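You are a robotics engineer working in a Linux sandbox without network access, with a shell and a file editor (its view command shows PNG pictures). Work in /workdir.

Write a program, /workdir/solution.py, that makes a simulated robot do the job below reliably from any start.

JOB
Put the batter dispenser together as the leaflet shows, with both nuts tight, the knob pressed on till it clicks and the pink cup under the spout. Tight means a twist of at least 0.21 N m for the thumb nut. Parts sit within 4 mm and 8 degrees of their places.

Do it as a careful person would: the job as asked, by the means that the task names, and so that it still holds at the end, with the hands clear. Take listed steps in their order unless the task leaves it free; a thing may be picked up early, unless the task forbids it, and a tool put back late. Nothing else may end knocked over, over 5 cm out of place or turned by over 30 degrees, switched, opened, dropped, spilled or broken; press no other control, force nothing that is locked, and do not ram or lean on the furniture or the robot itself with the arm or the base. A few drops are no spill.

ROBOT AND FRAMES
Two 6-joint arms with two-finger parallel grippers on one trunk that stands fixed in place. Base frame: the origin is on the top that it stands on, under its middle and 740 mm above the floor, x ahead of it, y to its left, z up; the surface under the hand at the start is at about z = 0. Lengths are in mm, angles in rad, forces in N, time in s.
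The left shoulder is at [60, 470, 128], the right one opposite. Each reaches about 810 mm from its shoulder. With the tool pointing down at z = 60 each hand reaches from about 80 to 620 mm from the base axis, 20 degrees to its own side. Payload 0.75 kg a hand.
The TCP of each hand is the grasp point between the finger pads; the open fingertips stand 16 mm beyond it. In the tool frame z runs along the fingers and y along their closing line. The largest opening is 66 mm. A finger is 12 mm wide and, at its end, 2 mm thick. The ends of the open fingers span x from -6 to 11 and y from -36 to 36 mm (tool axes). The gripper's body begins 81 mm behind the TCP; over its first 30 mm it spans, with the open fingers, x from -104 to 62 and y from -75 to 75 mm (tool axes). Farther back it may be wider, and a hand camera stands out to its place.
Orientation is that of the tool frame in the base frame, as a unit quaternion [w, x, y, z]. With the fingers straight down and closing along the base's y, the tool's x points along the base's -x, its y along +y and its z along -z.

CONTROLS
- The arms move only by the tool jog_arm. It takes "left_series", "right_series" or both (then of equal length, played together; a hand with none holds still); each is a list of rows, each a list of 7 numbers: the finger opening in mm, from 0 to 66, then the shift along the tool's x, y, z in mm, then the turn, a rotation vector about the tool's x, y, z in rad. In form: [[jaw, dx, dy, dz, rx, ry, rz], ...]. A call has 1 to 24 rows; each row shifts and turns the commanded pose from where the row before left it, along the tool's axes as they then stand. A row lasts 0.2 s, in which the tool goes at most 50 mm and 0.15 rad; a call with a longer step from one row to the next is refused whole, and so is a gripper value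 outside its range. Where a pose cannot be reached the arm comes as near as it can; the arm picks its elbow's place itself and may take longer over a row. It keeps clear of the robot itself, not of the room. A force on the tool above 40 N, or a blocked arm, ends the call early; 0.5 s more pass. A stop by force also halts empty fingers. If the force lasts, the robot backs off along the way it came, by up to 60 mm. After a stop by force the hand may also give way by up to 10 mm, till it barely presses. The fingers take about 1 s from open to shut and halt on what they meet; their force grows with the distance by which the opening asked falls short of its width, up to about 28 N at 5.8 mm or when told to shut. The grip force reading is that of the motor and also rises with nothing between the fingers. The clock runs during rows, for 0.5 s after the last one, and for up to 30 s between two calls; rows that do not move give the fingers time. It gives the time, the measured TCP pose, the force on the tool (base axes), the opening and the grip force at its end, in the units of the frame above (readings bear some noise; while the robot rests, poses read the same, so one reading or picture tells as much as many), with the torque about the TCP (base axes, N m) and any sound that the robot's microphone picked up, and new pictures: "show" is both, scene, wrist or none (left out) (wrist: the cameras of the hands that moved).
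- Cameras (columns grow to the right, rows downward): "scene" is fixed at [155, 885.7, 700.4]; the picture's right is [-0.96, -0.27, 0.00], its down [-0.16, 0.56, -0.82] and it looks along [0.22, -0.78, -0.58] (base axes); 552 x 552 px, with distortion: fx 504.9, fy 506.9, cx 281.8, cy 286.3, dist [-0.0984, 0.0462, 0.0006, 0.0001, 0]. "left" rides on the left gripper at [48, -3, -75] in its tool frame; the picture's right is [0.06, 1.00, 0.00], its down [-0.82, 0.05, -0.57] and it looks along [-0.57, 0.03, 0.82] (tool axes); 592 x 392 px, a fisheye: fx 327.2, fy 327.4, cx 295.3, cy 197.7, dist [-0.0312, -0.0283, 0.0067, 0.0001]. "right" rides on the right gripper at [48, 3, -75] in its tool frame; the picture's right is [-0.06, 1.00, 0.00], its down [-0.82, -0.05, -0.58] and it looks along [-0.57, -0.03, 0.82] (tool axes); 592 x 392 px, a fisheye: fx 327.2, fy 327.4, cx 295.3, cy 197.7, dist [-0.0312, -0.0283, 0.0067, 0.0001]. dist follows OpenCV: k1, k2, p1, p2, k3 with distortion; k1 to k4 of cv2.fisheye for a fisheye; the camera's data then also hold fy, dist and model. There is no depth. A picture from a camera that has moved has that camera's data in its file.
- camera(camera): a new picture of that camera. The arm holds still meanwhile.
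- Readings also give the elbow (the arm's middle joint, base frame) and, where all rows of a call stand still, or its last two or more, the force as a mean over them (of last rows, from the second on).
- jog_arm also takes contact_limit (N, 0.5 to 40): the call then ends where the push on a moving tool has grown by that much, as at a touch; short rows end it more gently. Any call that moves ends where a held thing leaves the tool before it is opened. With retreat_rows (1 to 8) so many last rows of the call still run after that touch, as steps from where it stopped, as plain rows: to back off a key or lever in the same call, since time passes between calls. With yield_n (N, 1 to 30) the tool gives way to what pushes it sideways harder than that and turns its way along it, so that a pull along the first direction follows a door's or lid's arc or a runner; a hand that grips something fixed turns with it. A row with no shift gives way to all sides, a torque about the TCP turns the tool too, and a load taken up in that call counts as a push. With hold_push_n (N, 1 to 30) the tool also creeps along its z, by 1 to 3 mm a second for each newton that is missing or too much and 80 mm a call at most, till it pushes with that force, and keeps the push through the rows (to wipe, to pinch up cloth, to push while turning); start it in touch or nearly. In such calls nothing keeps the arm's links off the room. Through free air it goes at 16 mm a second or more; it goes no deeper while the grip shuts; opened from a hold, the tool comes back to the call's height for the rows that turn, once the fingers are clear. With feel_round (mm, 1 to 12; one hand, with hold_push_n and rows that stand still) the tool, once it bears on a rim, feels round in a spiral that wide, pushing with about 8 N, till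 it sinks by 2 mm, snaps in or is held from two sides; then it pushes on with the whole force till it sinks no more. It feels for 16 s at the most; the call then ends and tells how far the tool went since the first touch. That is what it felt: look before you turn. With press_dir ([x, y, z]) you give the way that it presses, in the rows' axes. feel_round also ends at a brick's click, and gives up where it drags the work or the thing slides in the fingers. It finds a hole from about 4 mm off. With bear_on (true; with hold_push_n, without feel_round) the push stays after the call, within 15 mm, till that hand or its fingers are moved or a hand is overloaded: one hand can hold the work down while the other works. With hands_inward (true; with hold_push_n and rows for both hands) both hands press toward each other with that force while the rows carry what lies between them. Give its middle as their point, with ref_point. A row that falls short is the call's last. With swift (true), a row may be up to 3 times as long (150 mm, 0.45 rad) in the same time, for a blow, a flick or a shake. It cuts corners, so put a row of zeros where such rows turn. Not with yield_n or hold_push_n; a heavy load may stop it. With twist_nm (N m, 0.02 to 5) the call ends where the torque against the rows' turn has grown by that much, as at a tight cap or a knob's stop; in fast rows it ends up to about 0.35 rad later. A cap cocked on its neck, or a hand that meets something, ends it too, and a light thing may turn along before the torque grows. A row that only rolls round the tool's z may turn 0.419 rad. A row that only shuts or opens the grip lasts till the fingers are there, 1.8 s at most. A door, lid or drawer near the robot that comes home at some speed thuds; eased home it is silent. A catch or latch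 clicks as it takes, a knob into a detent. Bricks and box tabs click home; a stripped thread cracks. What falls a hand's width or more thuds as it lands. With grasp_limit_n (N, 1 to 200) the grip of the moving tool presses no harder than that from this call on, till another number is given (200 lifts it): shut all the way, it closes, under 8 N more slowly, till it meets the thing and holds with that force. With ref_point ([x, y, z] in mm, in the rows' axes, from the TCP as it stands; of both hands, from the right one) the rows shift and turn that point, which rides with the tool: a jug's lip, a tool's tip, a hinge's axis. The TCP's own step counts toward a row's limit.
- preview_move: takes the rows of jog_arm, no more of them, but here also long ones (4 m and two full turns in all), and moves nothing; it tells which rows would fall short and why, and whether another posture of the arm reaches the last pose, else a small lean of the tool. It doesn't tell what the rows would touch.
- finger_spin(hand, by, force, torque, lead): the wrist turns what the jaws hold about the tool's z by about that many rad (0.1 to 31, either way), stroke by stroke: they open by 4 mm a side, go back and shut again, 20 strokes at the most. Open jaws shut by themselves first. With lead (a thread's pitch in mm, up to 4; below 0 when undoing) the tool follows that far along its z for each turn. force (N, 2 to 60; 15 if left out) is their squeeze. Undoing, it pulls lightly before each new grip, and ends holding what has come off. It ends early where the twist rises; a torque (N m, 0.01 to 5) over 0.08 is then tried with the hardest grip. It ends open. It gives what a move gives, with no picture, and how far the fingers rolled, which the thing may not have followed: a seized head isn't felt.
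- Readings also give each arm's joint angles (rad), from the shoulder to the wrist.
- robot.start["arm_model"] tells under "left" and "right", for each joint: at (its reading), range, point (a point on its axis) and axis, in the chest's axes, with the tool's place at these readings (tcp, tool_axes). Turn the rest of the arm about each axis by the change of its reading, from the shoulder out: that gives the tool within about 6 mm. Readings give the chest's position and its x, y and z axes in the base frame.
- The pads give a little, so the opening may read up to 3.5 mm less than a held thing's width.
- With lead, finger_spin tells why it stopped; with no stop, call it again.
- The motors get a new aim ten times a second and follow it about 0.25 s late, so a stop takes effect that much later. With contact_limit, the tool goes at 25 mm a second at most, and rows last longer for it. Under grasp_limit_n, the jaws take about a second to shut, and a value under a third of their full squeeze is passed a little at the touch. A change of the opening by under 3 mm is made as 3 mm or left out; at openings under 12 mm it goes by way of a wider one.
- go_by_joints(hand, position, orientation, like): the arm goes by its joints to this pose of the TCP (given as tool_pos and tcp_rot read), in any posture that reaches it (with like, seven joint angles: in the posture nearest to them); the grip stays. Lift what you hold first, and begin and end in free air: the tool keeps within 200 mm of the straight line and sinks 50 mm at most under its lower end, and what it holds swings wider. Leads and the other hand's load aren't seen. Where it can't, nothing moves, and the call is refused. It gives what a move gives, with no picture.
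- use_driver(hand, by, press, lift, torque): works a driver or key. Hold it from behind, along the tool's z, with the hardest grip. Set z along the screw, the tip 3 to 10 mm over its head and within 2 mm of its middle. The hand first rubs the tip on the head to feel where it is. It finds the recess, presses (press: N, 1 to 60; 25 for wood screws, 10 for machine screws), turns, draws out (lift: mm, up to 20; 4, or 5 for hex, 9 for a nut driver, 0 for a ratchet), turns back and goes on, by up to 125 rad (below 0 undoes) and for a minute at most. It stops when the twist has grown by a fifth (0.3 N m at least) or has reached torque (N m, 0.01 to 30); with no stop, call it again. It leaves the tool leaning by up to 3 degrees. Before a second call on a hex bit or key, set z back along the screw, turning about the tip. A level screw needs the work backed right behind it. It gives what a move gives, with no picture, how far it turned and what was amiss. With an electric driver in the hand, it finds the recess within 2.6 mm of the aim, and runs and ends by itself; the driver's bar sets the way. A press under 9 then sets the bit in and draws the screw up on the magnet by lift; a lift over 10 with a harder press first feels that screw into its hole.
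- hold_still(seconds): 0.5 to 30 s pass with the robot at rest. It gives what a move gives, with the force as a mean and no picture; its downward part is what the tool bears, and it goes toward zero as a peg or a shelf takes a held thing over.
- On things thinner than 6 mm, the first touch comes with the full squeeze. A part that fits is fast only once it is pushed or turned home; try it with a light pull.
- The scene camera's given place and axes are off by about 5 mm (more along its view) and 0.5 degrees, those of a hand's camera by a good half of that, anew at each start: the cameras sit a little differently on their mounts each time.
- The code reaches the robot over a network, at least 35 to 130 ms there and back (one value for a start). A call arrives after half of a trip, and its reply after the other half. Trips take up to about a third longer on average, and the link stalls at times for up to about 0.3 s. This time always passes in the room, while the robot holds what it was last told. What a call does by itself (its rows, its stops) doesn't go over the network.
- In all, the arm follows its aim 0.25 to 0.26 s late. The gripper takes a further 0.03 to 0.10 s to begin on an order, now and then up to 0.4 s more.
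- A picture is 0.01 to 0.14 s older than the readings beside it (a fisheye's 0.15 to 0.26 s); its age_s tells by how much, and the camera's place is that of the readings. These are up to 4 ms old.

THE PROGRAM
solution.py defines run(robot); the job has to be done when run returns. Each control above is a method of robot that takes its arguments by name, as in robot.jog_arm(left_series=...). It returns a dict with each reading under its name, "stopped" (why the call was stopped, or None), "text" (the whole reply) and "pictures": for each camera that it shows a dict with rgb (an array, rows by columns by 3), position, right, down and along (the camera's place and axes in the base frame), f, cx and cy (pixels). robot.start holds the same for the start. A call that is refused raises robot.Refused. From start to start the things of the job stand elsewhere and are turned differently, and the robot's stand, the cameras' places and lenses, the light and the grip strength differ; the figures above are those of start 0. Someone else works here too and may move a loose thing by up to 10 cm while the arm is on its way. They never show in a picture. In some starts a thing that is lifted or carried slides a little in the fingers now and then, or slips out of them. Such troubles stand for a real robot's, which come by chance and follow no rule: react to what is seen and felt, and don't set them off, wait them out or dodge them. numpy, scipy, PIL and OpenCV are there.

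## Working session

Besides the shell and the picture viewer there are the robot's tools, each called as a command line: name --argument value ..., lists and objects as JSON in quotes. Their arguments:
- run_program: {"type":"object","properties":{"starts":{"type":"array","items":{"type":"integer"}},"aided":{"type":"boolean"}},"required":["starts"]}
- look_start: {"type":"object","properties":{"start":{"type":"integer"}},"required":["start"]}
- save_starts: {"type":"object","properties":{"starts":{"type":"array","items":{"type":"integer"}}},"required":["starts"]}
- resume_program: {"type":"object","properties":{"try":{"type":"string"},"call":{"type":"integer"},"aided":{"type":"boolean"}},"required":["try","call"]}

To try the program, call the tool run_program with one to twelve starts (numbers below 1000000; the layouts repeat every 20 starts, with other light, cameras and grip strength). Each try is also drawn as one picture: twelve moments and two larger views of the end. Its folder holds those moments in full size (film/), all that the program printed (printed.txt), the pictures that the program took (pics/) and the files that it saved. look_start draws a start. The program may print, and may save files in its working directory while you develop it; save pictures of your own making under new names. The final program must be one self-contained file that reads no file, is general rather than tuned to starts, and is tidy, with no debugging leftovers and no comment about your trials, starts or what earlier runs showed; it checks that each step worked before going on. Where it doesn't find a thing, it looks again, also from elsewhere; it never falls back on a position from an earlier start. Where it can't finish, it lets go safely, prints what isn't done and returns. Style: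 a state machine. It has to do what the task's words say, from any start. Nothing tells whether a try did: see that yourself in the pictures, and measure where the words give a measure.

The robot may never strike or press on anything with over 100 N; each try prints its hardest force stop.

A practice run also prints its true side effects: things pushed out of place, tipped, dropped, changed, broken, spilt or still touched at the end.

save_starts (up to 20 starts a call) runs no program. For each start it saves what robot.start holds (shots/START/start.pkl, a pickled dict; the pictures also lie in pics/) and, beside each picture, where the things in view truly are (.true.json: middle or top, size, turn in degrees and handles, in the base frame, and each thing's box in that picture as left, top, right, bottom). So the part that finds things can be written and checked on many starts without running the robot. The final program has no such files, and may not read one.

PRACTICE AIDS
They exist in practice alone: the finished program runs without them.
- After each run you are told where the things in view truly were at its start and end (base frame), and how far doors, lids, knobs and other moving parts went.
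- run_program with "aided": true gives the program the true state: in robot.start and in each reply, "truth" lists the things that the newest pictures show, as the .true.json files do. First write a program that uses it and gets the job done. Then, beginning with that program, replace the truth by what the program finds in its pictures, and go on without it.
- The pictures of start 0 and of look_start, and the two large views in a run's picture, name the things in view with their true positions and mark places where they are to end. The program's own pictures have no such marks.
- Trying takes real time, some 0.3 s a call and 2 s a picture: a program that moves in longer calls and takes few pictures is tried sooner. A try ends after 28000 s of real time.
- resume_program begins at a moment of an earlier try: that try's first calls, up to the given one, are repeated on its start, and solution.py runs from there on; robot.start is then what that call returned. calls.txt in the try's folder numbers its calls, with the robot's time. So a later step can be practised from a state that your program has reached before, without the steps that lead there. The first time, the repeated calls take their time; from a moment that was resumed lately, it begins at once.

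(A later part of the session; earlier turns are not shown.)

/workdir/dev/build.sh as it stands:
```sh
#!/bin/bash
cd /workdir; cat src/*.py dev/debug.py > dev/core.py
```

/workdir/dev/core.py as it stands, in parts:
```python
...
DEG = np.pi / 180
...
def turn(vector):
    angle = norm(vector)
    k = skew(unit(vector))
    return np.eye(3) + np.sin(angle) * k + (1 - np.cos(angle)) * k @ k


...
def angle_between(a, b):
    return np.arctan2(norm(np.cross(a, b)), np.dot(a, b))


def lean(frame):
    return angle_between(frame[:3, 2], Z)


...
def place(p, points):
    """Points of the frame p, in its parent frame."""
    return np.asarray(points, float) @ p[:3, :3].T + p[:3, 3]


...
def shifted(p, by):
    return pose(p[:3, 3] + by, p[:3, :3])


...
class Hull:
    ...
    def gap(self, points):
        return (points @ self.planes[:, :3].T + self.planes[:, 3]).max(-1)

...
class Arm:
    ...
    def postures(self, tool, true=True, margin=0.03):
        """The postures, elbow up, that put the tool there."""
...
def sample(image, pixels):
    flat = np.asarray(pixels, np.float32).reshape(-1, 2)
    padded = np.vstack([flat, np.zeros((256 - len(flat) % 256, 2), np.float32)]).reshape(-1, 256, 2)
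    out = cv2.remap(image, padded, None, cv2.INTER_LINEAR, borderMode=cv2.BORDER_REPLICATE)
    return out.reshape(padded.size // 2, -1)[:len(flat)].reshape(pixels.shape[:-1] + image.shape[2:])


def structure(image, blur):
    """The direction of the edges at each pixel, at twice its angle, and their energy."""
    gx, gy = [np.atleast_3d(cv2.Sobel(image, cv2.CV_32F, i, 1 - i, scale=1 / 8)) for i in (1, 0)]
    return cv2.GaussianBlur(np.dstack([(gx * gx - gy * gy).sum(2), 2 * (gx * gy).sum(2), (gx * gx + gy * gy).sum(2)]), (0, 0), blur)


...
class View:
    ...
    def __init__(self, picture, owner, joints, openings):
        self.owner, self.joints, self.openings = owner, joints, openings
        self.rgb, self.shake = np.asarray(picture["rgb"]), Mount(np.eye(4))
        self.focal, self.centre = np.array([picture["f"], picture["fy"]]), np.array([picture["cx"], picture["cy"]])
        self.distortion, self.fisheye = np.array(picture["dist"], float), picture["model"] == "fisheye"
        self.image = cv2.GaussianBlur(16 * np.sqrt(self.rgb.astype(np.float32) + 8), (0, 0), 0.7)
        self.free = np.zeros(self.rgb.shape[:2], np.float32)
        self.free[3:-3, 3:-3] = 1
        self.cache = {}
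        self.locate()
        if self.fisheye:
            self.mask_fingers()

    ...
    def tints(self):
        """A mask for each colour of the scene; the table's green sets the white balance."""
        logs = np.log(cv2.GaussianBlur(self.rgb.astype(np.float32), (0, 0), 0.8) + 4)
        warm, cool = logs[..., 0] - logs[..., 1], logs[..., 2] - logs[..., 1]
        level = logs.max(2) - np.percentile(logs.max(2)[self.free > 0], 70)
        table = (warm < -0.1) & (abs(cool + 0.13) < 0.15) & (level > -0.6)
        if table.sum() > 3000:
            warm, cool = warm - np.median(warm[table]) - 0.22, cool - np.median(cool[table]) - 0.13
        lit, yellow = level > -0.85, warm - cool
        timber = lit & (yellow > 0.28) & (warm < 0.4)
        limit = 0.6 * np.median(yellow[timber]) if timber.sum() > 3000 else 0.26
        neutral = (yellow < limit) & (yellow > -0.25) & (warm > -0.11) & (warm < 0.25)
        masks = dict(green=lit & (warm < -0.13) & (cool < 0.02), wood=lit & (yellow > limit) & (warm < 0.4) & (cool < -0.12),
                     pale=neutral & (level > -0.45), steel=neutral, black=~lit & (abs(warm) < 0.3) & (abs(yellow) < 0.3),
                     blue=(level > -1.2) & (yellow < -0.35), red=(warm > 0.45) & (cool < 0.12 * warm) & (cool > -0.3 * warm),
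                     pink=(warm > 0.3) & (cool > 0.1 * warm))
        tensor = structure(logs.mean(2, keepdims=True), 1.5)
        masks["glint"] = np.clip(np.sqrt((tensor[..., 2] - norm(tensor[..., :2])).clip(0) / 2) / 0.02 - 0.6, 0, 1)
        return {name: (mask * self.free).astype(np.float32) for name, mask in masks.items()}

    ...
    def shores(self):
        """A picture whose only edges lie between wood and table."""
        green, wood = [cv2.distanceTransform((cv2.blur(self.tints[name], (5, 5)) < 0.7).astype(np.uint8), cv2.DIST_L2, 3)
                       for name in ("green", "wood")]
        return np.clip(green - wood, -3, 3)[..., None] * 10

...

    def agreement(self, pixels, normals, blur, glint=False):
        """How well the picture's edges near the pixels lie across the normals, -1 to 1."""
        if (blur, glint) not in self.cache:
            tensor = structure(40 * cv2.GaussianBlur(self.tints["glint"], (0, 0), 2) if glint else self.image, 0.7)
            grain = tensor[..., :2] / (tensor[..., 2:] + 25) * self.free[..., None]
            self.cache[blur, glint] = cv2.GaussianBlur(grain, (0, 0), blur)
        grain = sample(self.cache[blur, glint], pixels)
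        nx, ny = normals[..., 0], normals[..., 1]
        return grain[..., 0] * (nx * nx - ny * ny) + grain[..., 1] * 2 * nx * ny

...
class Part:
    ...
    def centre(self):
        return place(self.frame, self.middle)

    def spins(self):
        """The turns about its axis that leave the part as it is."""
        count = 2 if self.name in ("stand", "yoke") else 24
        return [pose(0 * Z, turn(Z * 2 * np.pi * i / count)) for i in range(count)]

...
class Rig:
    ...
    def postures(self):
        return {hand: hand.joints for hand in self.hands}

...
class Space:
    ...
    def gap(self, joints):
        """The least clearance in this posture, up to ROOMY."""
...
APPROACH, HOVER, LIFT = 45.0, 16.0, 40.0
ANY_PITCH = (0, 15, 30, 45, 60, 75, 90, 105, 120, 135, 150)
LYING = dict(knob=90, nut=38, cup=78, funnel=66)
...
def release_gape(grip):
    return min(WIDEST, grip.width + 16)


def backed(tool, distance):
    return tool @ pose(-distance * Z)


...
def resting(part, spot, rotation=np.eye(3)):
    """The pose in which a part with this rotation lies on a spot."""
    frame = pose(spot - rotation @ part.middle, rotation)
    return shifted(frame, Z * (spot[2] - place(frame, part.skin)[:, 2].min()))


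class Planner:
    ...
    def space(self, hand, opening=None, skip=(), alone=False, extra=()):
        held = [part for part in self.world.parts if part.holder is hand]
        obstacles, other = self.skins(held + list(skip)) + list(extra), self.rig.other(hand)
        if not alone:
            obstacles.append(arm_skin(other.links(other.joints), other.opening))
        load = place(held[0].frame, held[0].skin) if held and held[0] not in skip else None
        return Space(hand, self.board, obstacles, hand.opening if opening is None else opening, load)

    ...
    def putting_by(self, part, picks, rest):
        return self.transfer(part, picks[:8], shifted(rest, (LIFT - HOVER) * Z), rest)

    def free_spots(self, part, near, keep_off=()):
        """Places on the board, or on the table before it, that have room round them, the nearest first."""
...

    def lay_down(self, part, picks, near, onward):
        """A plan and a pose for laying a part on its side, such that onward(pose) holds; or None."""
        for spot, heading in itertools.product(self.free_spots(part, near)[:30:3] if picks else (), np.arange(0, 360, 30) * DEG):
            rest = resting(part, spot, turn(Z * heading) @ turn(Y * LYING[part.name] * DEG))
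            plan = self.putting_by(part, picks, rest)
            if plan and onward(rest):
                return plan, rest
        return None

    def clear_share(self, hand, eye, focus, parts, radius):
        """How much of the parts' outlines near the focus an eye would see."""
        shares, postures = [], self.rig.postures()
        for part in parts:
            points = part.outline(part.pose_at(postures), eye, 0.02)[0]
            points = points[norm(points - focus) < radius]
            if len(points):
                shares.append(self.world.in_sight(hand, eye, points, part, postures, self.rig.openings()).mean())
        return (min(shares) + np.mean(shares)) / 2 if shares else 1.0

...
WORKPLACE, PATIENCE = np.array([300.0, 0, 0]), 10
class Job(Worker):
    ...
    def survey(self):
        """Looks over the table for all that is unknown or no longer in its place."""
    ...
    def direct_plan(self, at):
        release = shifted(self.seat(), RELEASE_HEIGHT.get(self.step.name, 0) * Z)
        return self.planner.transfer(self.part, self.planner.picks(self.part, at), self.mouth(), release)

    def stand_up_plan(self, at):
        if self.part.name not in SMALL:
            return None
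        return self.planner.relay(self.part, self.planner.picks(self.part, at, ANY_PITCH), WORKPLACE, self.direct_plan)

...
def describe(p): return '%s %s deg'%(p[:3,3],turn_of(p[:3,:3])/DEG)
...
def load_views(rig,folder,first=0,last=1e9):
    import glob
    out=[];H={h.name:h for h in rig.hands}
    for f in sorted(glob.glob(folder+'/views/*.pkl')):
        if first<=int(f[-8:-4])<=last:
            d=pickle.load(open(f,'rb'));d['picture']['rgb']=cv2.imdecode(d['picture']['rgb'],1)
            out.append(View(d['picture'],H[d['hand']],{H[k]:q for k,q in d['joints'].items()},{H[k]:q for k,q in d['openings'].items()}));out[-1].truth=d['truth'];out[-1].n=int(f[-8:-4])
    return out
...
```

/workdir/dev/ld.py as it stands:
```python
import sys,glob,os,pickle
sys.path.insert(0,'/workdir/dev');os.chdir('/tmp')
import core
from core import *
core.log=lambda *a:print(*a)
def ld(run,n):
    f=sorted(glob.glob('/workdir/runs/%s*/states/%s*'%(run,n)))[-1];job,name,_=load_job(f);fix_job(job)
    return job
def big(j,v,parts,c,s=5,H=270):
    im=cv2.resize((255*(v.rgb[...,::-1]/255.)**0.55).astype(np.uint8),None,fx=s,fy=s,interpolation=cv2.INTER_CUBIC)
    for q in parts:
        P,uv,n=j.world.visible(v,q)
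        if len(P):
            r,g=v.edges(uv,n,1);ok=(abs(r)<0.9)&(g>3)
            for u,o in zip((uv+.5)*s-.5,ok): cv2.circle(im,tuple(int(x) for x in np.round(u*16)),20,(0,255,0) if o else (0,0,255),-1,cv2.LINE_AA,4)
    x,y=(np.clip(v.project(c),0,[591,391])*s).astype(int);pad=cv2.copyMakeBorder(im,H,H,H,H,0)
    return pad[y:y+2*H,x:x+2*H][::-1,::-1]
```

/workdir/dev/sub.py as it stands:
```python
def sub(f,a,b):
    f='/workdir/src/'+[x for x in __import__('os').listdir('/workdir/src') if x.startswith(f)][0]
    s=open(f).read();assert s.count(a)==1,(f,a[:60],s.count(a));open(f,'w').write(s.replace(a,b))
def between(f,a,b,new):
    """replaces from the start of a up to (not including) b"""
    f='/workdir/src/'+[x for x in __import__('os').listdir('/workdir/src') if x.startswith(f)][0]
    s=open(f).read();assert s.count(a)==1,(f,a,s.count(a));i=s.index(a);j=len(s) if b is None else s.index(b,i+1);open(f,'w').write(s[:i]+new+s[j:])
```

```bash
cd /workdir; cat src/78_finder.py src/60_world.py; grep -n "tints\|\.free\b" src/*.py | grep -v "^src/50\|^src/78\|^src/60"
```

```text
# ----------------------------------------------------------------------------- finding

def table_grid(step):
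    xs, ys = np.arange(60, 760, step), np.arange(-560, 560, step)
    return np.stack(np.meshgrid(xs, ys, [0.0], indexing="ij"), -1)[:, :, 0]


def colour_share(masks, colour, points):
    """In what share of the views, each within its mask, a point has the colour; near views count for more."""
    hits, total = np.zeros(points.shape[:-1]), np.zeros(points.shape[:-1])
    for view, mask in masks.items():
        pixels = view.project(points)
        weight = sample(mask, pixels) * (250 / norm(points - view.eye).clip(250)) ** 2
        hits += weight * sample(view.tints[colour], pixels)
        total += weight
    return hits / (total + 0.15)


def attitudes(part):
    """The rotations in which a part is looked for."""
    if part.name == "leaflet":
        return [turn(Z * yaw * DEG) @ turn(Y * LEAFLET_LEAN) for yaw in range(-30, 31, 5)]
    if part.name in ("stand", "yoke"):
        return [turn(Z * yaw * DEG) for yaw in range(0, 180, 5)]
    tilts = dict(funnel=(0, 66, 75, 180), rod=(0, 84, 96), spring=(0, 90), lid=(0, 17, 150, 180)).get(part.name, (0, 22, 48, 75, 100, 135, 180))
    return [turn(Z * heading) @ turn(Y * tilt * DEG) for tilt in tilts
            for heading in np.linspace(0, 2 * np.pi, 1 + int((14 + part.reach / 4) * np.sin(tilt * DEG)), endpoint=False)]


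class Finder:
    """Finds parts by their colour, then by their outline, in several views at once."""

    def __init__(self, world, board):
        self.world, self.board, self.dice = world, board, np.random.default_rng(0)

    def find_board(self, views):
        """Finds the board as wood on green, and calibrates the arms on it."""
        grid, masks, options = table_grid(8), {view: view.free for view in views}, []
        wood = (colour_share(masks, "wood", grid) - colour_share(masks, "green", grid)).astype(np.float32)
        offsets = np.stack(np.meshgrid(*[np.arange(-480, 481, 8)] * 2, [0], indexing="ij"), -1)[:, :, 0]
        for yaw in np.arange(-45, 46, 2) * DEG:
            beyond = (abs(offsets @ turn(Z * yaw))[..., :2] - BOARD_HALF).max(-1)
            merit = cv2.filter2D(wood, -1, -np.sign(beyond) * (abs(beyond) < 48), borderType=cv2.BORDER_CONSTANT)
            options.append((merit.max(), pose(grid.reshape(-1, 3)[merit.argmax()], turn(Z * yaw))))
        self.world.put(self.board, max(options, key=lambda option: option[0])[1], spread(15, 0.2, 0.0005, 0.04))
        self.world.fit(views, [self.board], (24, 16, 10, 6, 4, 3, 2, 1.5, 1))
        return self.world.support(views, self.board)[0] > 0.5

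    def floor(self, points):
        """The height of what a thing at these points would lie on."""
        height = BOARD_TOP * (abs(local(self.board.frame, points)[..., :2]) < BOARD_HALF).all(-1)
        for part in self.world.parts:
            if part.name == "stand":
                on_plate = (abs(local(part.frame, points)[..., :2]) < PLATE_HALF).all(-1)
                height = np.where(on_plate, part.frame[2, 3] + PLATE_TOP, height)
        return height

    def unexplained(self, view, colour):
        """The mask of a view without the known things that might have this colour."""
        mask, clouds = view.free.copy(), list(FIXTURES)
        for part in self.world.parts:
            if colour in ("steel", "glint", "black", "pale") or COLOURS.get(part.name) in (colour, "pink") or part.name == "leaflet":
                flat = part is self.board or (part.name == "stand" and colour != "steel")
                clouds += [place(part.pose_at(view.joints), solid.skin(8)) for solid in part.solids[flat:]]
        for cloud in clouds:
            cloud = cloud[local(view.pose, cloud)[:, 2] > 0]
            if len(cloud) > 2:
                cv2.fillConvexPoly(mask, cv2.convexHull(view.project(cloud).round().astype(np.int32)), 0)
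        return cv2.erode(mask, np.ones((7, 7), np.uint8))

    def spots(self, views, part, count):
        """Places on the table that have the part's colour and that nothing known explains."""
        step = np.clip(part.reach / 8, 3, 8)
        grid = table_grid(step)
        heights = dict(leaflet=(50,), stand=(22,), funnel=(45, 100), rod=(8, 39), spring=(7, 14)).get(part.name, (part.middle[2],))
        masks, merit = {view: self.unexplained(view, COLOURS[part.name]) for view in views}, 0
        x, y, _ = local(self.board.frame, grid).transpose(2, 0, 1)
        for height in heights:
            share = colour_share(masks, COLOURS[part.name], grid + Z * (self.floor(grid)[..., None] + height)) * (x < 330) * (abs(y) < 430)
            blur = min(part.reach, 100 if part.name != "rod" else 12) / 3 / step
            merit = np.maximum(merit, cv2.GaussianBlur(share, (0, 0), blur) - 0.5 * cv2.GaussianBlur(share, (0, 0), 3 * blur))
        peaks = (merit == cv2.dilate(merit, np.ones((7, 7), np.uint8))) & (merit > max(0.04, 0.3 * merit.max()))
        return sorted(zip(merit[peaks], grid[peaks]), key=lambda peak: -peak[0])[:count]

    def merits(self, views, part, frame, motions, blur):
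        """How well the part's outline matches, to about blur mm, after each of some small motions (4 x 4) of the frame."""
        edges, total = 0, 1e-6
        for view in views:
            points, tangents = part.outline(frame, view.eye, max(part.reach / 12, 3) / 300)
            if len(points) > 8:
                zoom = max(np.round(800 / norm(view.eye - points.mean(0))) / 2, 1)
                pixels = view.project(points @ motions[:, :3, :3].transpose(0, 2, 1) + motions[:, None, :3, 3])
                edges += view.agreement(pixels, view.normals(points, tangents)[1], blur * zoom, part.name == "spring").sum(1) * zoom ** 0.5
                total += 0.7 * sample(view.free, pixels).sum(1) + 0.3 * len(points)
        return edges / total + np.zeros(len(motions))

    def polish(self, views, part, frame, doubt):
        """Climbs to the nearest pose that matches well: (merit, frame)."""
        for blur, share in ((3, 1.0), (2, 0.6), (1.5, 0.4), (1, 0.25), (1, 0.15)):
            steps, middle = self.dice.normal(0, share * doubt, (120, 6)), place(frame, part.middle)
            steps[0] = 0
            motions = np.tile(np.eye(4), (len(steps), 1, 1))
            motions[:, :3, :3] = Rotation.from_rotvec(steps[:, 3:]).as_matrix()
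            motions[:, :3, 3] = steps[:, :3] + middle - motions[:, :3, :3] @ middle
            merits = self.merits(views, part, frame, motions, blur)
            frame = motions[merits.argmax()] @ frame
        return merits.max(), frame

    def poses_at(self, views, part, spot):
        """The likeliest poses of a part that lies near a spot: (merit, frame) each."""
        centre = spot + Z * (self.floor(spot) + min(part.middle[2], 50))
        views = [view for view in views if sample(view.free, view.project(centre[None]))[0] > 0] or views
        views = sorted(views, key=lambda view: norm(view.eye - centre))[:5]
        reach = dict(leaflet=160, funnel=40, rod=90, stand=75, yoke=40).get(part.name, 8)
        steps = np.linspace(-reach, reach, int(np.sqrt(reach) * 1.1) * 2 + 1)
        motions = np.array([pose((x, y, 0)) for x in steps for y in steps])
        found = []
        for rotation in attitudes(part):
            frame = pose(spot - rotation @ part.middle, rotation)
            skin = place(frame, part.skin)
            frame[2, 3] += (self.floor(skin) - skin[:, 2]).max()
            for rise in dict(yoke=(0, 12), stand=(0, -6)).get(part.name, (0,)):
                merits = self.merits(views, part, shifted(frame, rise * Z), motions, 3 if reach > 8 else 1.5)
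                found.append((merits.max() + 0.03 * (abs(rotation[2, 2]) > 0.99), shifted(motions[merits.argmax()] @ frame, rise * Z)))
        doubt = spread(steps[1] - steps[0], 3, 0, 0) + np.r_[0, 0, 0, np.full(3, min(5 / part.reach, 0.2))]
        found = sorted(found, key=lambda option: -option[0])
        return [self.polish(views, part, frame, doubt) for _, frame in found[:4]] + [option for option in found[:8] if abs(option[1][2, 2]) > 0.99][:1]

    def choose(self, views, part, guesses, searches=()):
        """Enters the part at the best of some (bonus, frame) guesses; returns its support, 0 if none fits."""
        fits, tilt = [], min(4 / part.reach, 0.15)
        for bonus, frame in guesses:
            saved = self.world.snapshot()
            self.world.put(part, frame, spread(3, 3, tilt, tilt))
            self.world.fit(views, [part], (2.5, 2, 1.5, 1, 1), searches)
            support, count = self.world.support(views, part)
            log("     ", part.name, "bonus %.2f support %.2f" % (bonus, support), count, place(part.frame, part.middle), "tilt %.0f" % (lean(part.frame) / DEG))
            if support > SEEN and count > 20:
                fits.append((support + bonus, support, self.world.snapshot()))
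            self.world.restore(saved, views)
            self.world.lose(part)
        if not fits:
            return 0.0
        _, support, snapshot = max(fits, key=lambda fit: fit[0])
        self.world.restore(snapshot, views)
        return support

    def find(self, views, part):
        """Enters the part where the views of the whole table show it; tells whether they do."""
        self.world.lose(part)
        found = []
        for tint, spot in self.spots(views, part, 3):
            if tint ** 2 * 0.3 > max([score for score, _ in found], default=0):
                found += [(merit * tint ** 2 / 2, frame) for merit, frame in self.poses_at(views, part, spot)]
        return self.choose(views, part, [guess for guess in sorted(found, key=lambda guess: -guess[0])[:5] if guess[0] > 0.015]) > 0

    def refind(self, views, part):
        """Enters the part anew from close views of the place where it was; tells whether they show it."""
        before, saved = part.frame, self.world.snapshot()
        if self.choose(views, part, [(0, before)], (10, 4)) < CLEARLY_SEEN:
            self.world.restore(saved, views)
            guesses = self.poses_at(views, part, part.centre() * [1, 1, 0])
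            self.choose(views, part, [(0, frame) for _, frame in guesses] + [(0, before)], (4,))
        return part.frame is not None
# ------------------------------------------------------------------------ the world

SEEN, CLEARLY_SEEN = 0.47, 0.72


def spread(across, up, tilt, spin=0.0):
    return np.array([across, across, up, tilt, tilt, spin]) + 1e-4


class Part:
    """A rigid thing. Its frame is given in the world, or in the tool of the arm that holds it."""

    def __init__(self, name):
        self.name, self.solids, self.grip = name, SOLIDS[name](), GRIPS.get(name, [None])[0]
        self.skin = np.vstack([solid.skin(5 if self.grip else 12) for solid in self.solids])
        self.middle = (self.skin.min(0) + self.skin.max(0)) / 2
        self.reach = norm(self.skin - self.middle).max()
        self.frame, self.holder = None, None

    def absorb(self, step):
        self.frame = nudged(self.frame @ pose(self.middle), step) @ pose(-self.middle)

    def pose_at(self, joints):
        return self.frame if self.holder is None else self.holder.tool(joints[self.holder]) @ self.frame

    def centre(self):
        return place(self.frame, self.middle)

    def spins(self):
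        """The turns about its axis that leave the part as it is."""
        count = 2 if self.name in ("stand", "yoke") else 24
        return [pose(0 * Z, turn(Z * 2 * np.pi * i / count)) for i in range(count)]

    def hides(self, at, points, eye):
        points, eye = local(at, points), local(at, eye)
        way = unit(points - eye)
        near = norm(np.cross(way, self.middle - eye)) < self.reach
        hidden = np.zeros(len(points), bool)
        if near.any():
            hidden[near] = np.any([solid.hides(points[near], eye) for solid in self.solids], 0)
        return hidden

    def outline(self, at, eye, spacing):
        """Points, spacing rad apart, and tangents of the outline that the part does not hide itself."""
        step = spacing * max(norm(local(at, eye) - self.middle), 60)
        points, tangents = joined([solid.outline(local(at, eye), step) for solid in self.solids])
        points, tangents = place(at, points), tangents @ at[:3, :3].T
        shown = ~self.hides(at, points, eye)
        return points[shown], tangents[shown]


class World:
    """Kalman filter over the arms' corrections, the scene camera and the parts' poses."""

    def __init__(self):
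        self.slots, self.covariance, self.parts = {}, np.zeros((0, 0)), []

    def enter(self, item, spread):
        """Gives an item of the state a fresh uncertainty, a vector of spreads or a covariance."""
        size = len(self.covariance)
        if item not in self.slots:
            self.slots[item] = np.arange(size, size + len(spread))
            self.covariance = np.pad(self.covariance, (0, len(spread)))
        self.covariance[self.slots[item]] = self.covariance[:, self.slots[item]] = 0
        self.loosen(item, spread)

    def loosen(self, item, spread):
        spread = np.asarray(spread, float)
        self.covariance[np.ix_(self.slots[item], self.slots[item])] += np.diag(spread ** 2) if spread.ndim == 1 else spread

    def loosen_together(self, parts, spread):
        """Allows for a common motion of some parts, about the first one's origin and along the world's axes."""
        motion = twists(pose(parts[0].frame[:3, 3])) * spread
        steps = np.vstack([twists(inverse(part.frame @ pose(part.middle))) @ motion for part in parts])
        slots = np.concatenate([self.slots[part] for part in parts])
        self.covariance[np.ix_(slots, slots)] += steps @ steps.T

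    def put(self, part, frame, spread, holder=None):
        """Sets a part's frame; spread is along and about the axes of that frame's parent."""
        part.frame, part.holder = frame, holder
        axes = np.kron(np.eye(2), frame[:3, :3].T)
        self.enter(part, axes @ np.diag(np.square(spread)) @ axes.T)
        if part not in self.parts:
            self.parts.append(part)

    def attach(self, part, base, offset, spread):
        """Sets a part at an offset from its base, sharing that one's uncertainty."""
        self.put(part, base.frame @ offset, spread)
        link = twists(inverse(part.frame @ pose(part.middle)) @ base.frame @ pose(base.middle))
        own, shared = self.slots[part], link @ self.covariance[self.slots[base]]
        self.covariance[own] += shared
        self.covariance[:, own] += shared.T
        self.loosen(part, shared[:, self.slots[base]] @ link.T)

    def lose(self, part):
        part.frame = part.holder = None
        if part in self.parts:
            self.parts.remove(part)

    def snapshot(self):
        return self.covariance.copy(), list(self.parts), {item: dict(vars(item)) for item in self.slots}

    def restore(self, snapshot, views=()):
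        covariance, self.parts, fields = snapshot[0], list(snapshot[1]), snapshot[2]
        self.covariance[:len(covariance), :len(covariance)] = covariance
        for item, values in fields.items():
            vars(item).update(values)
        for view in views:
            view.locate()

    def visible(self, view, part, at=None, spacing=3.0):
        """Points, pixels and normals of the part's outline, as far as nothing hides it."""
        points, tangents = part.outline(part.pose_at(view.joints) if at is None else at, view.eye, spacing / view.focal[0])
        pixels, normals = view.normals(points, tangents)
        shown = sample(view.free, pixels) > 0.99
        shown[shown] = self.in_sight(view.owner, view.eye, points[shown], part, view.joints, view.openings)
        return points[shown], pixels[shown], normals[shown]

    def in_sight(self, owner, eye, points, but, joints, openings):
        shown = np.ones(len(points), bool)
        for other in self.parts:
            if other is not but and shown.any():
                shown[shown] = ~other.hides(other.pose_at(joints), points[shown] + 3 * Z * (other.name == "board"), eye)
        for arm in joints:
            if arm is not owner and shown.any():
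                shown[shown] = ~arm_hides(arm.links(joints[arm]), openings[arm], points[shown], eye)
        return shown

    def motions(self, view, part):
        """Motion of the part against the camera, for each number of the state."""
        out = np.zeros((6, len(self.covariance)))
        out[:, self.slots[part]] = twists(part.pose_at(view.joints) @ pose(part.middle))
        if part.holder is not None:
            out[:, self.slots[part.holder]] = part.holder.sensitivity(view.joints[part.holder], False)
        if view.fisheye:
            out[:, self.slots[view.owner]] -= view.owner.sensitivity(view.joints[view.owner], True)
        else:
            out[:, self.slots[view.owner]] -= twists(view.owner.pose)
        return out

    def support(self, views, part, at=None):
        """The share of the part's visible outline that lies on edges, and its number of points."""
        found = []
        for view in views:
            _, pixels, normals = self.visible(view, part, at)
            if len(pixels):
                miss, strength = view.edges(pixels, normals, 1.0)
                found.extend((abs(miss) < 0.9) & (strength > 3))
        return np.mean(found) if found else 0.0, len(found)

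    def fit(self, views, parts, reaches=(2.5, 1.5, 1, 1), searches=()):
        """Updates the state from the parts' outlines: first searched for so many pixels, then led to the edges within reach."""
        items = [item for item in self.slots if not isinstance(item, Part) or item.frame is not None]
        size = len(self.covariance)
        prior = np.linalg.inv(self.covariance)
        shake_prior = np.diag(np.repeat([0.15, 0.0005], 3) ** -2.0)
        total, shakes = np.zeros(size), [np.zeros(6) for _ in views]
        for view in views:
            view.shake.pose = np.eye(4)
            view.locate()
        for reach, search in [(search / 2, search) for search in searches] + [(reach, 0) for reach in reaches]:
            terms = [self.edge_terms(view, parts, reach, search) for view in views]
            step, shake_steps = np.zeros(size), [np.zeros(6) for _ in views]
            for _ in range(3):
                information, pull, backs = prior.copy(), -prior @ total, []
                for rows, shake, shake_step in zip(terms, shakes, shake_steps):
                    both, push = np.zeros((size + 6, size + 6)), np.zeros(size + 6)
                    for slopes, motion, miss, weight in rows:
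                        rest = miss - slopes @ (motion @ np.r_[step, shake_step])
                        weight = weight / (1 + (rest / (0.6 * reach)) ** 2) ** (1 if search else 2)
                        both += motion.T @ (slopes.T @ (slopes * weight[:, None])) @ motion
                        push += motion.T @ (slopes.T @ (weight * miss))
                    ease = np.linalg.inv(both[size:, size:] + shake_prior)
                    link, own = both[:size, size:], push[size:] - shake_prior @ shake
                    information += both[:size, :size] - link @ ease @ link.T
                    pull += push[:size] - link @ ease @ own
                    backs.append((ease, link, own))
                step = np.linalg.solve(information, pull)
                shake_steps = [ease @ (own - link.T @ step) for ease, link, own in backs]
            total += step
            for item in items:
                item.absorb(step[self.slots[item]])
            for view, shake, shake_step in zip(views, shakes, shake_steps):
                shake += shake_step
                view.shake.absorb(shake_step)
                view.locate()
        covariance = np.linalg.inv(information)
        self.covariance = (covariance + covariance.T) / 2

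    def edge_terms(self, view, parts, reach, search):
        rows = []
        for part in parts:
            points, pixels, normals = self.visible(view, part)
            if len(points) < 8:
                continue
            if search:
                miss, weight = view.match(pixels, normals, search, part.name == "spring")
            else:
                miss, strength = view.edges(pixels, normals, reach)
                weight = strength / (strength + 8) / reach ** 2 / (1 + len(points) / 120)
            motion = np.c_[self.motions(view, part), -twists(view.pose)]
            rows.append((view.slopes(points, normals), motion, miss, weight))
        return rows
```

```bash
cd /workdir; cat > /tmp/e.py <<'E'
exec(open('/workdir/dev/sub.py').read())
sub('50','''        self.cache = {}
''','')
sub('50','''        return {name: (mask * self.free).astype(np.float32) for name, mask in masks.items()}''','''        return {name: (255 * mask * self.free).astype(np.uint8) for name, mask in masks.items()}''')
sub('50','"""A mask for each colour of the scene; the','"""A mask, 0 to 255, for each colour of the scene; the')
sub('50','(5, 5)) < 0.7)','(5, 5)) < 178)')
between('50','    def agreement(','        nx, ny =','''    @functools.lru_cache(30)
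    def grain(self, blur, glint):
        tensor = structure(cv2.GaussianBlur(self.tints["glint"].astype(np.float32), (0, 0), 2) / 6.4 if glint else self.image, 0.7)
        return cv2.GaussianBlur(tensor[..., :2] / (tensor[..., 2:] + 25) * self.free[..., None], (0, 0), blur)

    def agreement(self, pixels, normals, blur, glint=False):
        """How well the picture's edges near the pixels lie across the normals, -1 to 1."""
        grain = sample(self.grain(blur, glint), pixels)
''')
sub('78','hits += weight * sample(view.tints[colour], pixels)','hits += weight * sample(view.tints[colour], pixels) / 255')
E
python3 /tmp/e.py; dev/build.sh; cat dev/fnd.py; ls runs/032_start67/states | tail -8; cat > /tmp/m.py <<'E'
exec(open('/workdir/dev/ld.py').read())
import resource,time
core.log=lambda *a:None;core.debug_views=lambda *a:None
j=ld('032_start67','0000_survey')
vs=load_views(j.rig,'/workdir/runs/032_start67',0,27)
print(len(vs),resource.getrusage(0).ru_maxrss/1e3)
j.look_round=lambda v:vs
t=time.time();j.survey();print(time.time()-t,resource.getrusage(0).ru_maxrss/1e3)
for p in j.stock: print(p.name,None if p.frame is None else (p.centre(),lean(p.frame)/DEG))
E
OMP_NUM_THREADS=1 python3 /tmp/m.py
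```

```text
from sim import *
import core
def one(d,verbose=False):
    n=int(d.split('start')[-1]);T=truth_of(n)
    w=Worker(Fake(0));V=load_views(w.rig,d,0,30);F=Finder(w.world,w.board);t=time.time()
    ok=F.find_board(V);b=[t for t in T if 'board' in t['name']][0]
    s='%d board %s %.2f %s %.1fs'%(n,ok,w.world.support(V,w.board)[0],(w.board.frame[:3,3]-b['centre'])[:2],time.time()-t)
    E=[]
    for nm in 'stand leaflet lid yoke funnel cup knob rod nut nut spring'.split():
        t=time.time();p=Part(nm)
        if not F.find(V,p): s+='\n   %s NOT FOUND'%nm;continue
        c=place(p.frame,p.middle)-(w.board.frame[:3,3]-b['centre'])*[1,1,0];tr=min([t for t in T if NAMES[t['name']]==nm],key=lambda t:norm(c-t['centre']))
        e=norm(c-tr['centre']);tl=angle_between(p.frame[:3,2],Z)/DEG
        tr['n']=tr.get('n',0)+1;E.append((nm,c-tr['centre'],tl-tr['tilt'],w.world.support(V,p)[0]))
        if verbose or nm!='leaflet' and (e>7 or abs(tl-tr['tilt'])>20) or nm=='leaflet' and norm(c-tr['centre']-[50,0,-36])>14: s+='\n   %s err %s tilt %.0f/%.0f sup %.2f %.1fs'%(nm,c-tr['centre'],tl,tr['tilt'],w.world.support(V,p)[0],time.time()-t)
    return s,E
if __name__=='__main__':
    from multiprocessing import Pool
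    ds=[d for d in sorted(glob.glob('../runs/01[01]_start*')) if len(sys.argv)<2 or d.split('start')[-1] in sys.argv[1:]]
    if len(ds)==1: print(one(ds[0],True)[0])
    else:
        A=[]
        for s,E in Pool(2).imap(one,ds): print(s,flush=True);A+=E
        for nm in COLOURS:
            e=np.array([np.r_[a[1],a[2],a[3]*100] for a in A if a[0]==nm]);print(nm,np.median(e,0),e.std(0),e[:,4].min().round())
0757_assess.pkl
0757_choose_grasp.pkl
0757_recover.pkl
0757_survey.pkl
0784_next_step.pkl
0788_assess.pkl
0788_choose_grasp.pkl
0788_recover.pkl
12 151.92
28.918274879455566 277.548
stand (array([234.4,  15.2, 102.3]), np.float64(3.8783373388737505))
leaflet (array([690. , 344.9,  96.6]), np.float64(28.799462044530845))
lid (array([ 215. , -272.2,   24.9]), np.float64(0.4050600033508333))
yoke (array([345.8, 315. ,  27.7]), np.float64(0.5410041149832672))
funnel (array([ 365.1, -256.9,   80.5]), np.float64(0.6132265570764505))
cup (array([475.2, -53.9,  27.3]), np.float64(0.6255981668329588))
knob (array([588.6,  81.9,   7.2]), np.float64(38.0074764755638))
rod (array([ 462. , -156.2,  106.9]), np.float64(0.4370477685620723))
nut (array([444.2,  89.4,  19.9]), np.float64(1.2538415766862128))
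nut (array([202.8, 206.6,  18.1]), np.float64(6.795976703963278))
spring (array([ 224.7, -161.6,   25.1]), np.float64(1.8394510543456397))
```

```bash
cd /workdir; cat > /tmp/a.py <<'E'
exec(open('/workdir/dev/ld.py').read())
import time
j=ld('032_start67','0788_choose_grasp');p=j.part;P=j.planner
print(describe(p.frame),p.centre(),lean(p.frame)/DEG, describe(j.stand.frame), describe(j.board.frame))
picks=P.picks(p,p.frame,ANY_PITCH)
for k in picks: print(k.hand.name,'%.2f'%k.cost,'pitch',angle_between(k.hold[:3,2],-Z)/DEG,k.hold[:3,3])
print(P.free_spots(p,WORKPLACE)[:30])
E
OMP_NUM_THREADS=1 python3 /tmp/a.py; grep -n "knob" /tmp/dry_7_0.txt | head -40; grep -A3 "choose_grasp the knob" /tmp/dry_7_0.txt
```

```text
[585.8  83.3  25.7] [-164.7  -72.    -0.8] deg [585.9  83.4  13.2] 179.4184631121584 [290.5  13.3  12.2] [-0.1 -0.1 81. ] deg [361.8  29.2  -0.2] [0.  0.  0.2] deg
left 4.02 pitch 135.00000000003948 [-2.2 -2.3  6.4]
left 4.56 pitch 150.00000000004312 [-1.4 -1.5  3.3]
left 4.88 pitch 150.00000000001987 [-3.3 -1.9  7. ]
[[437.  -20.6  11.8]
 [437.  -45.6  11.8]
 [436.9   4.4  11.8]
 [436.8  29.4  11.8]
 [461.9   4.5  11.8]
 [462.  -20.5  11.8]
 [461.8  29.5  11.8]
 [412.  -45.7  11.8]
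 [462.  -45.5  11.8]
 [412.  -20.7  11.8]
 [461.8  54.5  11.8]
 [136.8  53.6  -0.2]
 [412.1 -70.7  11.8]
 [411.9   4.3  11.8]
 [436.8  54.4  11.8]
 [461.7  79.5  11.8]
 [136.7  78.6  -0.2]
 [136.8  28.6  -0.2]
 [136.9   3.6  -0.2]
 [137.  -21.4  -0.2]
 [437.1 -70.6  11.8]
 [411.8  29.3  11.8]
 [486.9   4.5  11.8]
 [487.  -20.5  11.8]
 [486.8  29.5  11.8]
 [137.  -46.4  -0.2]
 [461.6 104.5  11.8]
 [487.  -45.5  11.8]
 [136.6 103.6  -0.2]
 [486.8  54.5  11.8]]
303:STATE assess the knob pressed on
304:STATE choose_grasp the knob pressed on
306:STATE pick the knob pressed on
309:STATE put_by the knob pressed on
314:STATE next_step the knob pressed on
315:STATE assess the knob pressed on
316:STATE choose_grasp the knob pressed on
318:STATE pick the knob pressed on
321:STATE approach the knob pressed on
326:STATE insert the knob pressed on
332:STATE press the knob pressed on
334:STATE release the knob pressed on
335:STATE check the knob pressed on
336:check knob 1.0 [0. 0. 0.]
337:STATE step_done the knob pressed on
338:STATE next_step the knob pressed on
STATE choose_grasp the knob pressed on
plan left 0.87 pitch 0 [435.9  29.5  12. ]
STATE pick the knob pressed on
   grip opening 30.0
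--
STATE choose_grasp the knob pressed on
plan left 0.38 pitch 15 None
STATE pick the knob pressed on
   grip opening 30.0
```

```bash
cd /workdir; cat > /tmp/a.py <<'E'
exec(open('/workdir/dev/ld.py').read())
import time
j=ld('032_start67','0788_choose_grasp');p=j.part;P=j.planner
picks=P.picks(p,p.frame,ANY_PITCH)
t=time.time()
for spot in P.free_spots(p,WORKPLACE)[:30:6]:
  for heading in np.arange(0,360,30):
    rest=resting(p,spot,turn(Z*heading*DEG)@turn(Y*90*DEG))
    plan=P.putting_by(p,picks,rest)
    if plan:
        d=j.direct_plan(rest);s=None if d else j.stand_up_plan(rest)
        print(spot,heading,'put %.1f'%plan.cost,d and (d.hand.name,d.cost),s and (s[0].hand.name,s[0].cost,s[1][:3,3]),'%.0f'%(time.time()-t))
E
OMP_NUM_THREADS=1 python3 /tmp/a.py
```

```text
(no output)
```

```bash
cd /workdir; cat > /tmp/a.py <<'E'
exec(open('/workdir/dev/ld.py').read())
import time
j=ld('032_start67','0788_choose_grasp');p=j.part;P=j.planner
picks=P.picks(p,p.frame,ANY_PITCH);k=picks[0]
spot=P.free_spots(p,WORKPLACE)[0]
for heading in np.arange(0,360,30):
    rest=resting(p,spot,turn(Z*heading*DEG)@turn(Y*90*DEG))
    sp=P.space(k.hand,release_gape(k.grip),[p],True,[place(rest,p.skin)])
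    spin=min(p.spins(),key=lambda s:(rest@s@k.hold)[2,2]);last=rest@spin@k.hold
    tools=[shifted(last,40*Z),shifted(last,12*Z),backed(last,45),last]
    q=[min(k.hand.postures(t,margin=0.08),key=discomfort,default=None) for t in tools]
    print(heading,last[:3,2]*100,last[:3,3],[None if x is None else round(sp.gap(x),1) for x in q],q[-1], place(last,[(-3,0,16),(8,0,16)])[:,2])
E
OMP_NUM_THREADS=1 python3 /tmp/a.py
```

```text
0 [ 70.7   0.  -70.7] [430.9 -20.6  29.8] [np.float64(-39.2), np.float64(-38.3), np.float64(-40.5), np.float64(-41.3)] [ 1.2  0.8  1.1 -0.9  1.  -1.6] [16.3 24.1]
30 [ 61.2  35.4 -70.7] [431.7 -23.7  29.8] [None, None, None, None] None [16.3 24.1]
60 [ 35.4  61.2 -70.7] [434.  -25.9  29.8] [None, None, None, None] None [16.3 24.1]
90 [  0.   70.7 -70.7] [437.  -26.7  29.8] [None, None, None, None] None [16.3 24.1]
120 [-35.4  61.2 -70.7] [440.  -25.8  29.8] [None, None, None, None] None [16.3 24.1]
150 [-61.2  35.4 -70.7] [442.2 -23.6  29.8] [None, None, None, None] None [16.3 24.1]
180 [-70.7  -0.  -70.7] [443.  -20.6  29.8] [None, None, None, None] None [16.3 24.1]
210 [-61.2 -35.4 -70.7] [442.2 -17.5  29.8] [None, None, None, None] None [16.3 24.1]
240 [-35.4 -61.2 -70.7] [440.  -15.3  29.8] [np.float64(16.4), np.float64(7.3), np.float64(5.1), np.float64(-2.1)] [0.7 1.  0.8 0.8 1.3 1.5] [16.3 24.1]
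270 [  0.  -70.7 -70.7] [436.9 -14.5  29.8] [np.float64(8.7), np.float64(7.7), np.float64(17.0), np.float64(-2.1)] [0.8 0.7 1.3 0.9 0.7 1.7] [16.3 24.1]
300 [ 35.4 -61.2 -70.7] [433.9 -15.4  29.8] [np.float64(-0.2), np.float64(-11.6), np.float64(-6.4), np.float64(-12.5)] [ 0.9  0.6  1.5 -2.6 -0.3 -0.7] [16.3 24.1]
330 [ 61.2 -35.4 -70.7] [431.7 -17.6  29.8] [np.float64(-37.8), np.float64(-37.9), np.float64(-30.7), np.float64(-41.2)] [ 1.1  0.7  1.5 -0.9  0.4 -1.9] [16.3 24.1]
```

```bash
cd /workdir; cat > /tmp/a.py <<'E'
exec(open('/workdir/dev/ld.py').read())
import time
j=ld('032_start67','0788_choose_grasp');p=j.part;P=j.planner
t=time.time()
picks=P.picks(p,p.frame,range(115,160,5))
for k in picks: print(k.hand.name,'%.2f'%k.cost,'pitch',angle_between(k.hold[:3,2],-Z)/DEG,k.hold[:3,3],'x',(p.frame@k.hold)[2,0])
for spot in P.free_spots(p,WORKPLACE)[:30:6]:
 for tilt in (90,100):
  for heading in np.arange(0,360,30):
    rest=resting(p,spot,turn(Z*heading*DEG)@turn(Y*tilt*DEG))
    plan=P.putting_by(p,picks,rest)
    if plan:
        rest=resting(p,spot,turn(Z*heading*DEG)@turn(Y*90*DEG))
        d=j.direct_plan(rest);s=None if d else j.stand_up_plan(rest)
        print(spot,tilt,heading,'put %.1f'%plan.cost,angle_between(plan.hold[:3,2],-Z)/DEG,d and (d.hand.name,d.cost),s and (s[0].hand.name,s[0].cost,s[1][:3,3]),'%.0f'%(time.time()-t))
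E
OMP_NUM_THREADS=1 python3 /tmp/a.py
```

```text
left 3.91 pitch 145.0000000000272 [-3.  -3.1  7.4] x 0.5794765589460226
left 4.02 pitch 135.00000000003948 [-2.2 -2.3  6.4] x -0.712188954193325
left 4.03 pitch 140.000000000043 [-2.  -2.   6.2] x -0.6482997327799368
left 4.22 pitch 145.00000000004422 [-1.7 -1.8  6.1] x -0.579476558946009
left 4.56 pitch 150.00000000004312 [-1.4 -1.5  3.3] x -0.5062432186009871
left 4.88 pitch 150.00000000001987 [-3.3 -1.9  7. ] x 0.5076242393894982
[437.  -20.6  11.8] 100 240 put 4.5 145.0000000000272 ('right', np.float64(1.4923681146625403)) None 2
[437.  -20.6  11.8] 100 270 put 4.6 145.0000000000272 ('right', np.float64(0.9713340860044503)) None 2
[461.8  29.5  11.8] 100 240 put 4.4 145.0000000000272 ('right', np.float64(1.4782160483650268)) None 4
[461.8  29.5  11.8] 100 270 put 4.4 145.0000000000272 ('right', np.float64(0.9167573321988264)) None 4
[461.8  29.5  11.8] 100 300 put 4.6 135.00000000003948 ('right', np.float64(1.3464166191221274)) None 4
[412.1 -70.7  11.8] 100 240 put 5.1 145.0000000000272 ('right', np.float64(1.3506446576830093)) None 5
[136.9   3.6  -0.2] 100 270 put 5.9 150.00000000001987 ('right', np.float64(1.7051254640881428)) None 7
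[486.8  29.5  11.8] 100 270 put 4.3 145.0000000000272 ('right', np.float64(0.9338301140820952)) None 8
[486.8  29.5  11.8] 100 300 put 4.5 135.00000000003948 ('right', np.float64(1.4193442558131655)) None 8
```

```bash
cd /workdir; cat > /tmp/e.py <<'E'
exec(open('/workdir/dev/sub.py').read())
sub('80','120, 135, 150)','120, 135, 145)')
between('80','    def lay_down(','    def clear_share','''    def lay_down(self, part, picks, near, onward):
        """A plan and a pose for laying a part on its side, or a little short of that, such that onward(pose on its side) holds; or None."""
        for short, spot, heading in itertools.product((0, 10), self.free_spots(part, near)[:30:3] if picks else (), np.arange(0, 360, 30) * DEG):
            lying, rest = [resting(part, spot, turn(Z * heading) @ turn(Y * (LYING[part.name] + more) * DEG)) for more in (0, short)]
            plan = self.putting_by(part, picks, rest)
            if plan and onward(lying):
                return plan, rest
        return None

''')
E
python3 /tmp/e.py; dev/build.sh; export OMP_NUM_THREADS=1; python3 dev/dry.py 1,8,13,2,3,9; grep -h site /tmp/dry_{1,8,13,2,3,9}_0.txt | grep via
```

```text
8 0 9s BAD there is no way to take the nut in choose_grasp at the first nut tight: [416.9 213.9  12. ] [0. 0. 0.] deg relays [] 
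13 0 16s BAD the nut is not in sight in next_step at the second nut tight:  relays ['cup', 'first'] carry
1 0 43s ok relays ['cup', 'first'] carry
2 0 27s ok relays ['cup', 'second'] carry
3 0 26s BAD there is no way to take the nut in choose_grasp at the second nut tight: [206.1 214.8   5.6] [  0.2 -48.7   0.4] deg relays [] 
9 0 30s ok relays ['first'] carry
site [348. -36.  12.] [  0.    0.  -62.4] deg via [476.3 -96.6   8.3] [  0.5   3.6 -12.4] deg [777.8 636.3] ['spring']
site [348. -36.  12.] [  0.    0.  -62.4] deg via [456.3 -96.6   8.3] [  0.5   3.6 -12.4] deg [764.9 626.3] []
site [324. -48.  12.] [  0.    0.  -45.7] deg via [460.9 -87.1   8.1] [  0.5   3.2 -15.7] deg [764.2 616.4] ['cup']
site [324. -48.  12.] [  0.    0.  -45.7] deg via [460.9 -87.1   8.1] [  0.5   3.2 -15.7] deg [764.2 616.4] []
site [324.  24.  12.] [ 0.   0.  58.5] deg via [277.  102.9   7.5] [-0.2 -3.8 -1.5] deg [589.5 651.6] ['cup']
site [324.  24.  12.] [ 0.   0.  58.5] deg via [277.  102.9   7.5] [-0.2 -3.8 -1.5] deg [589.5 651.6] []
site [276. -60.  12.] [  0.    0.  -83.6] deg via [ 262.5 -101.2    7.8] [ 0.1 -3.6  6.4] deg [633.5 590.7] []
```

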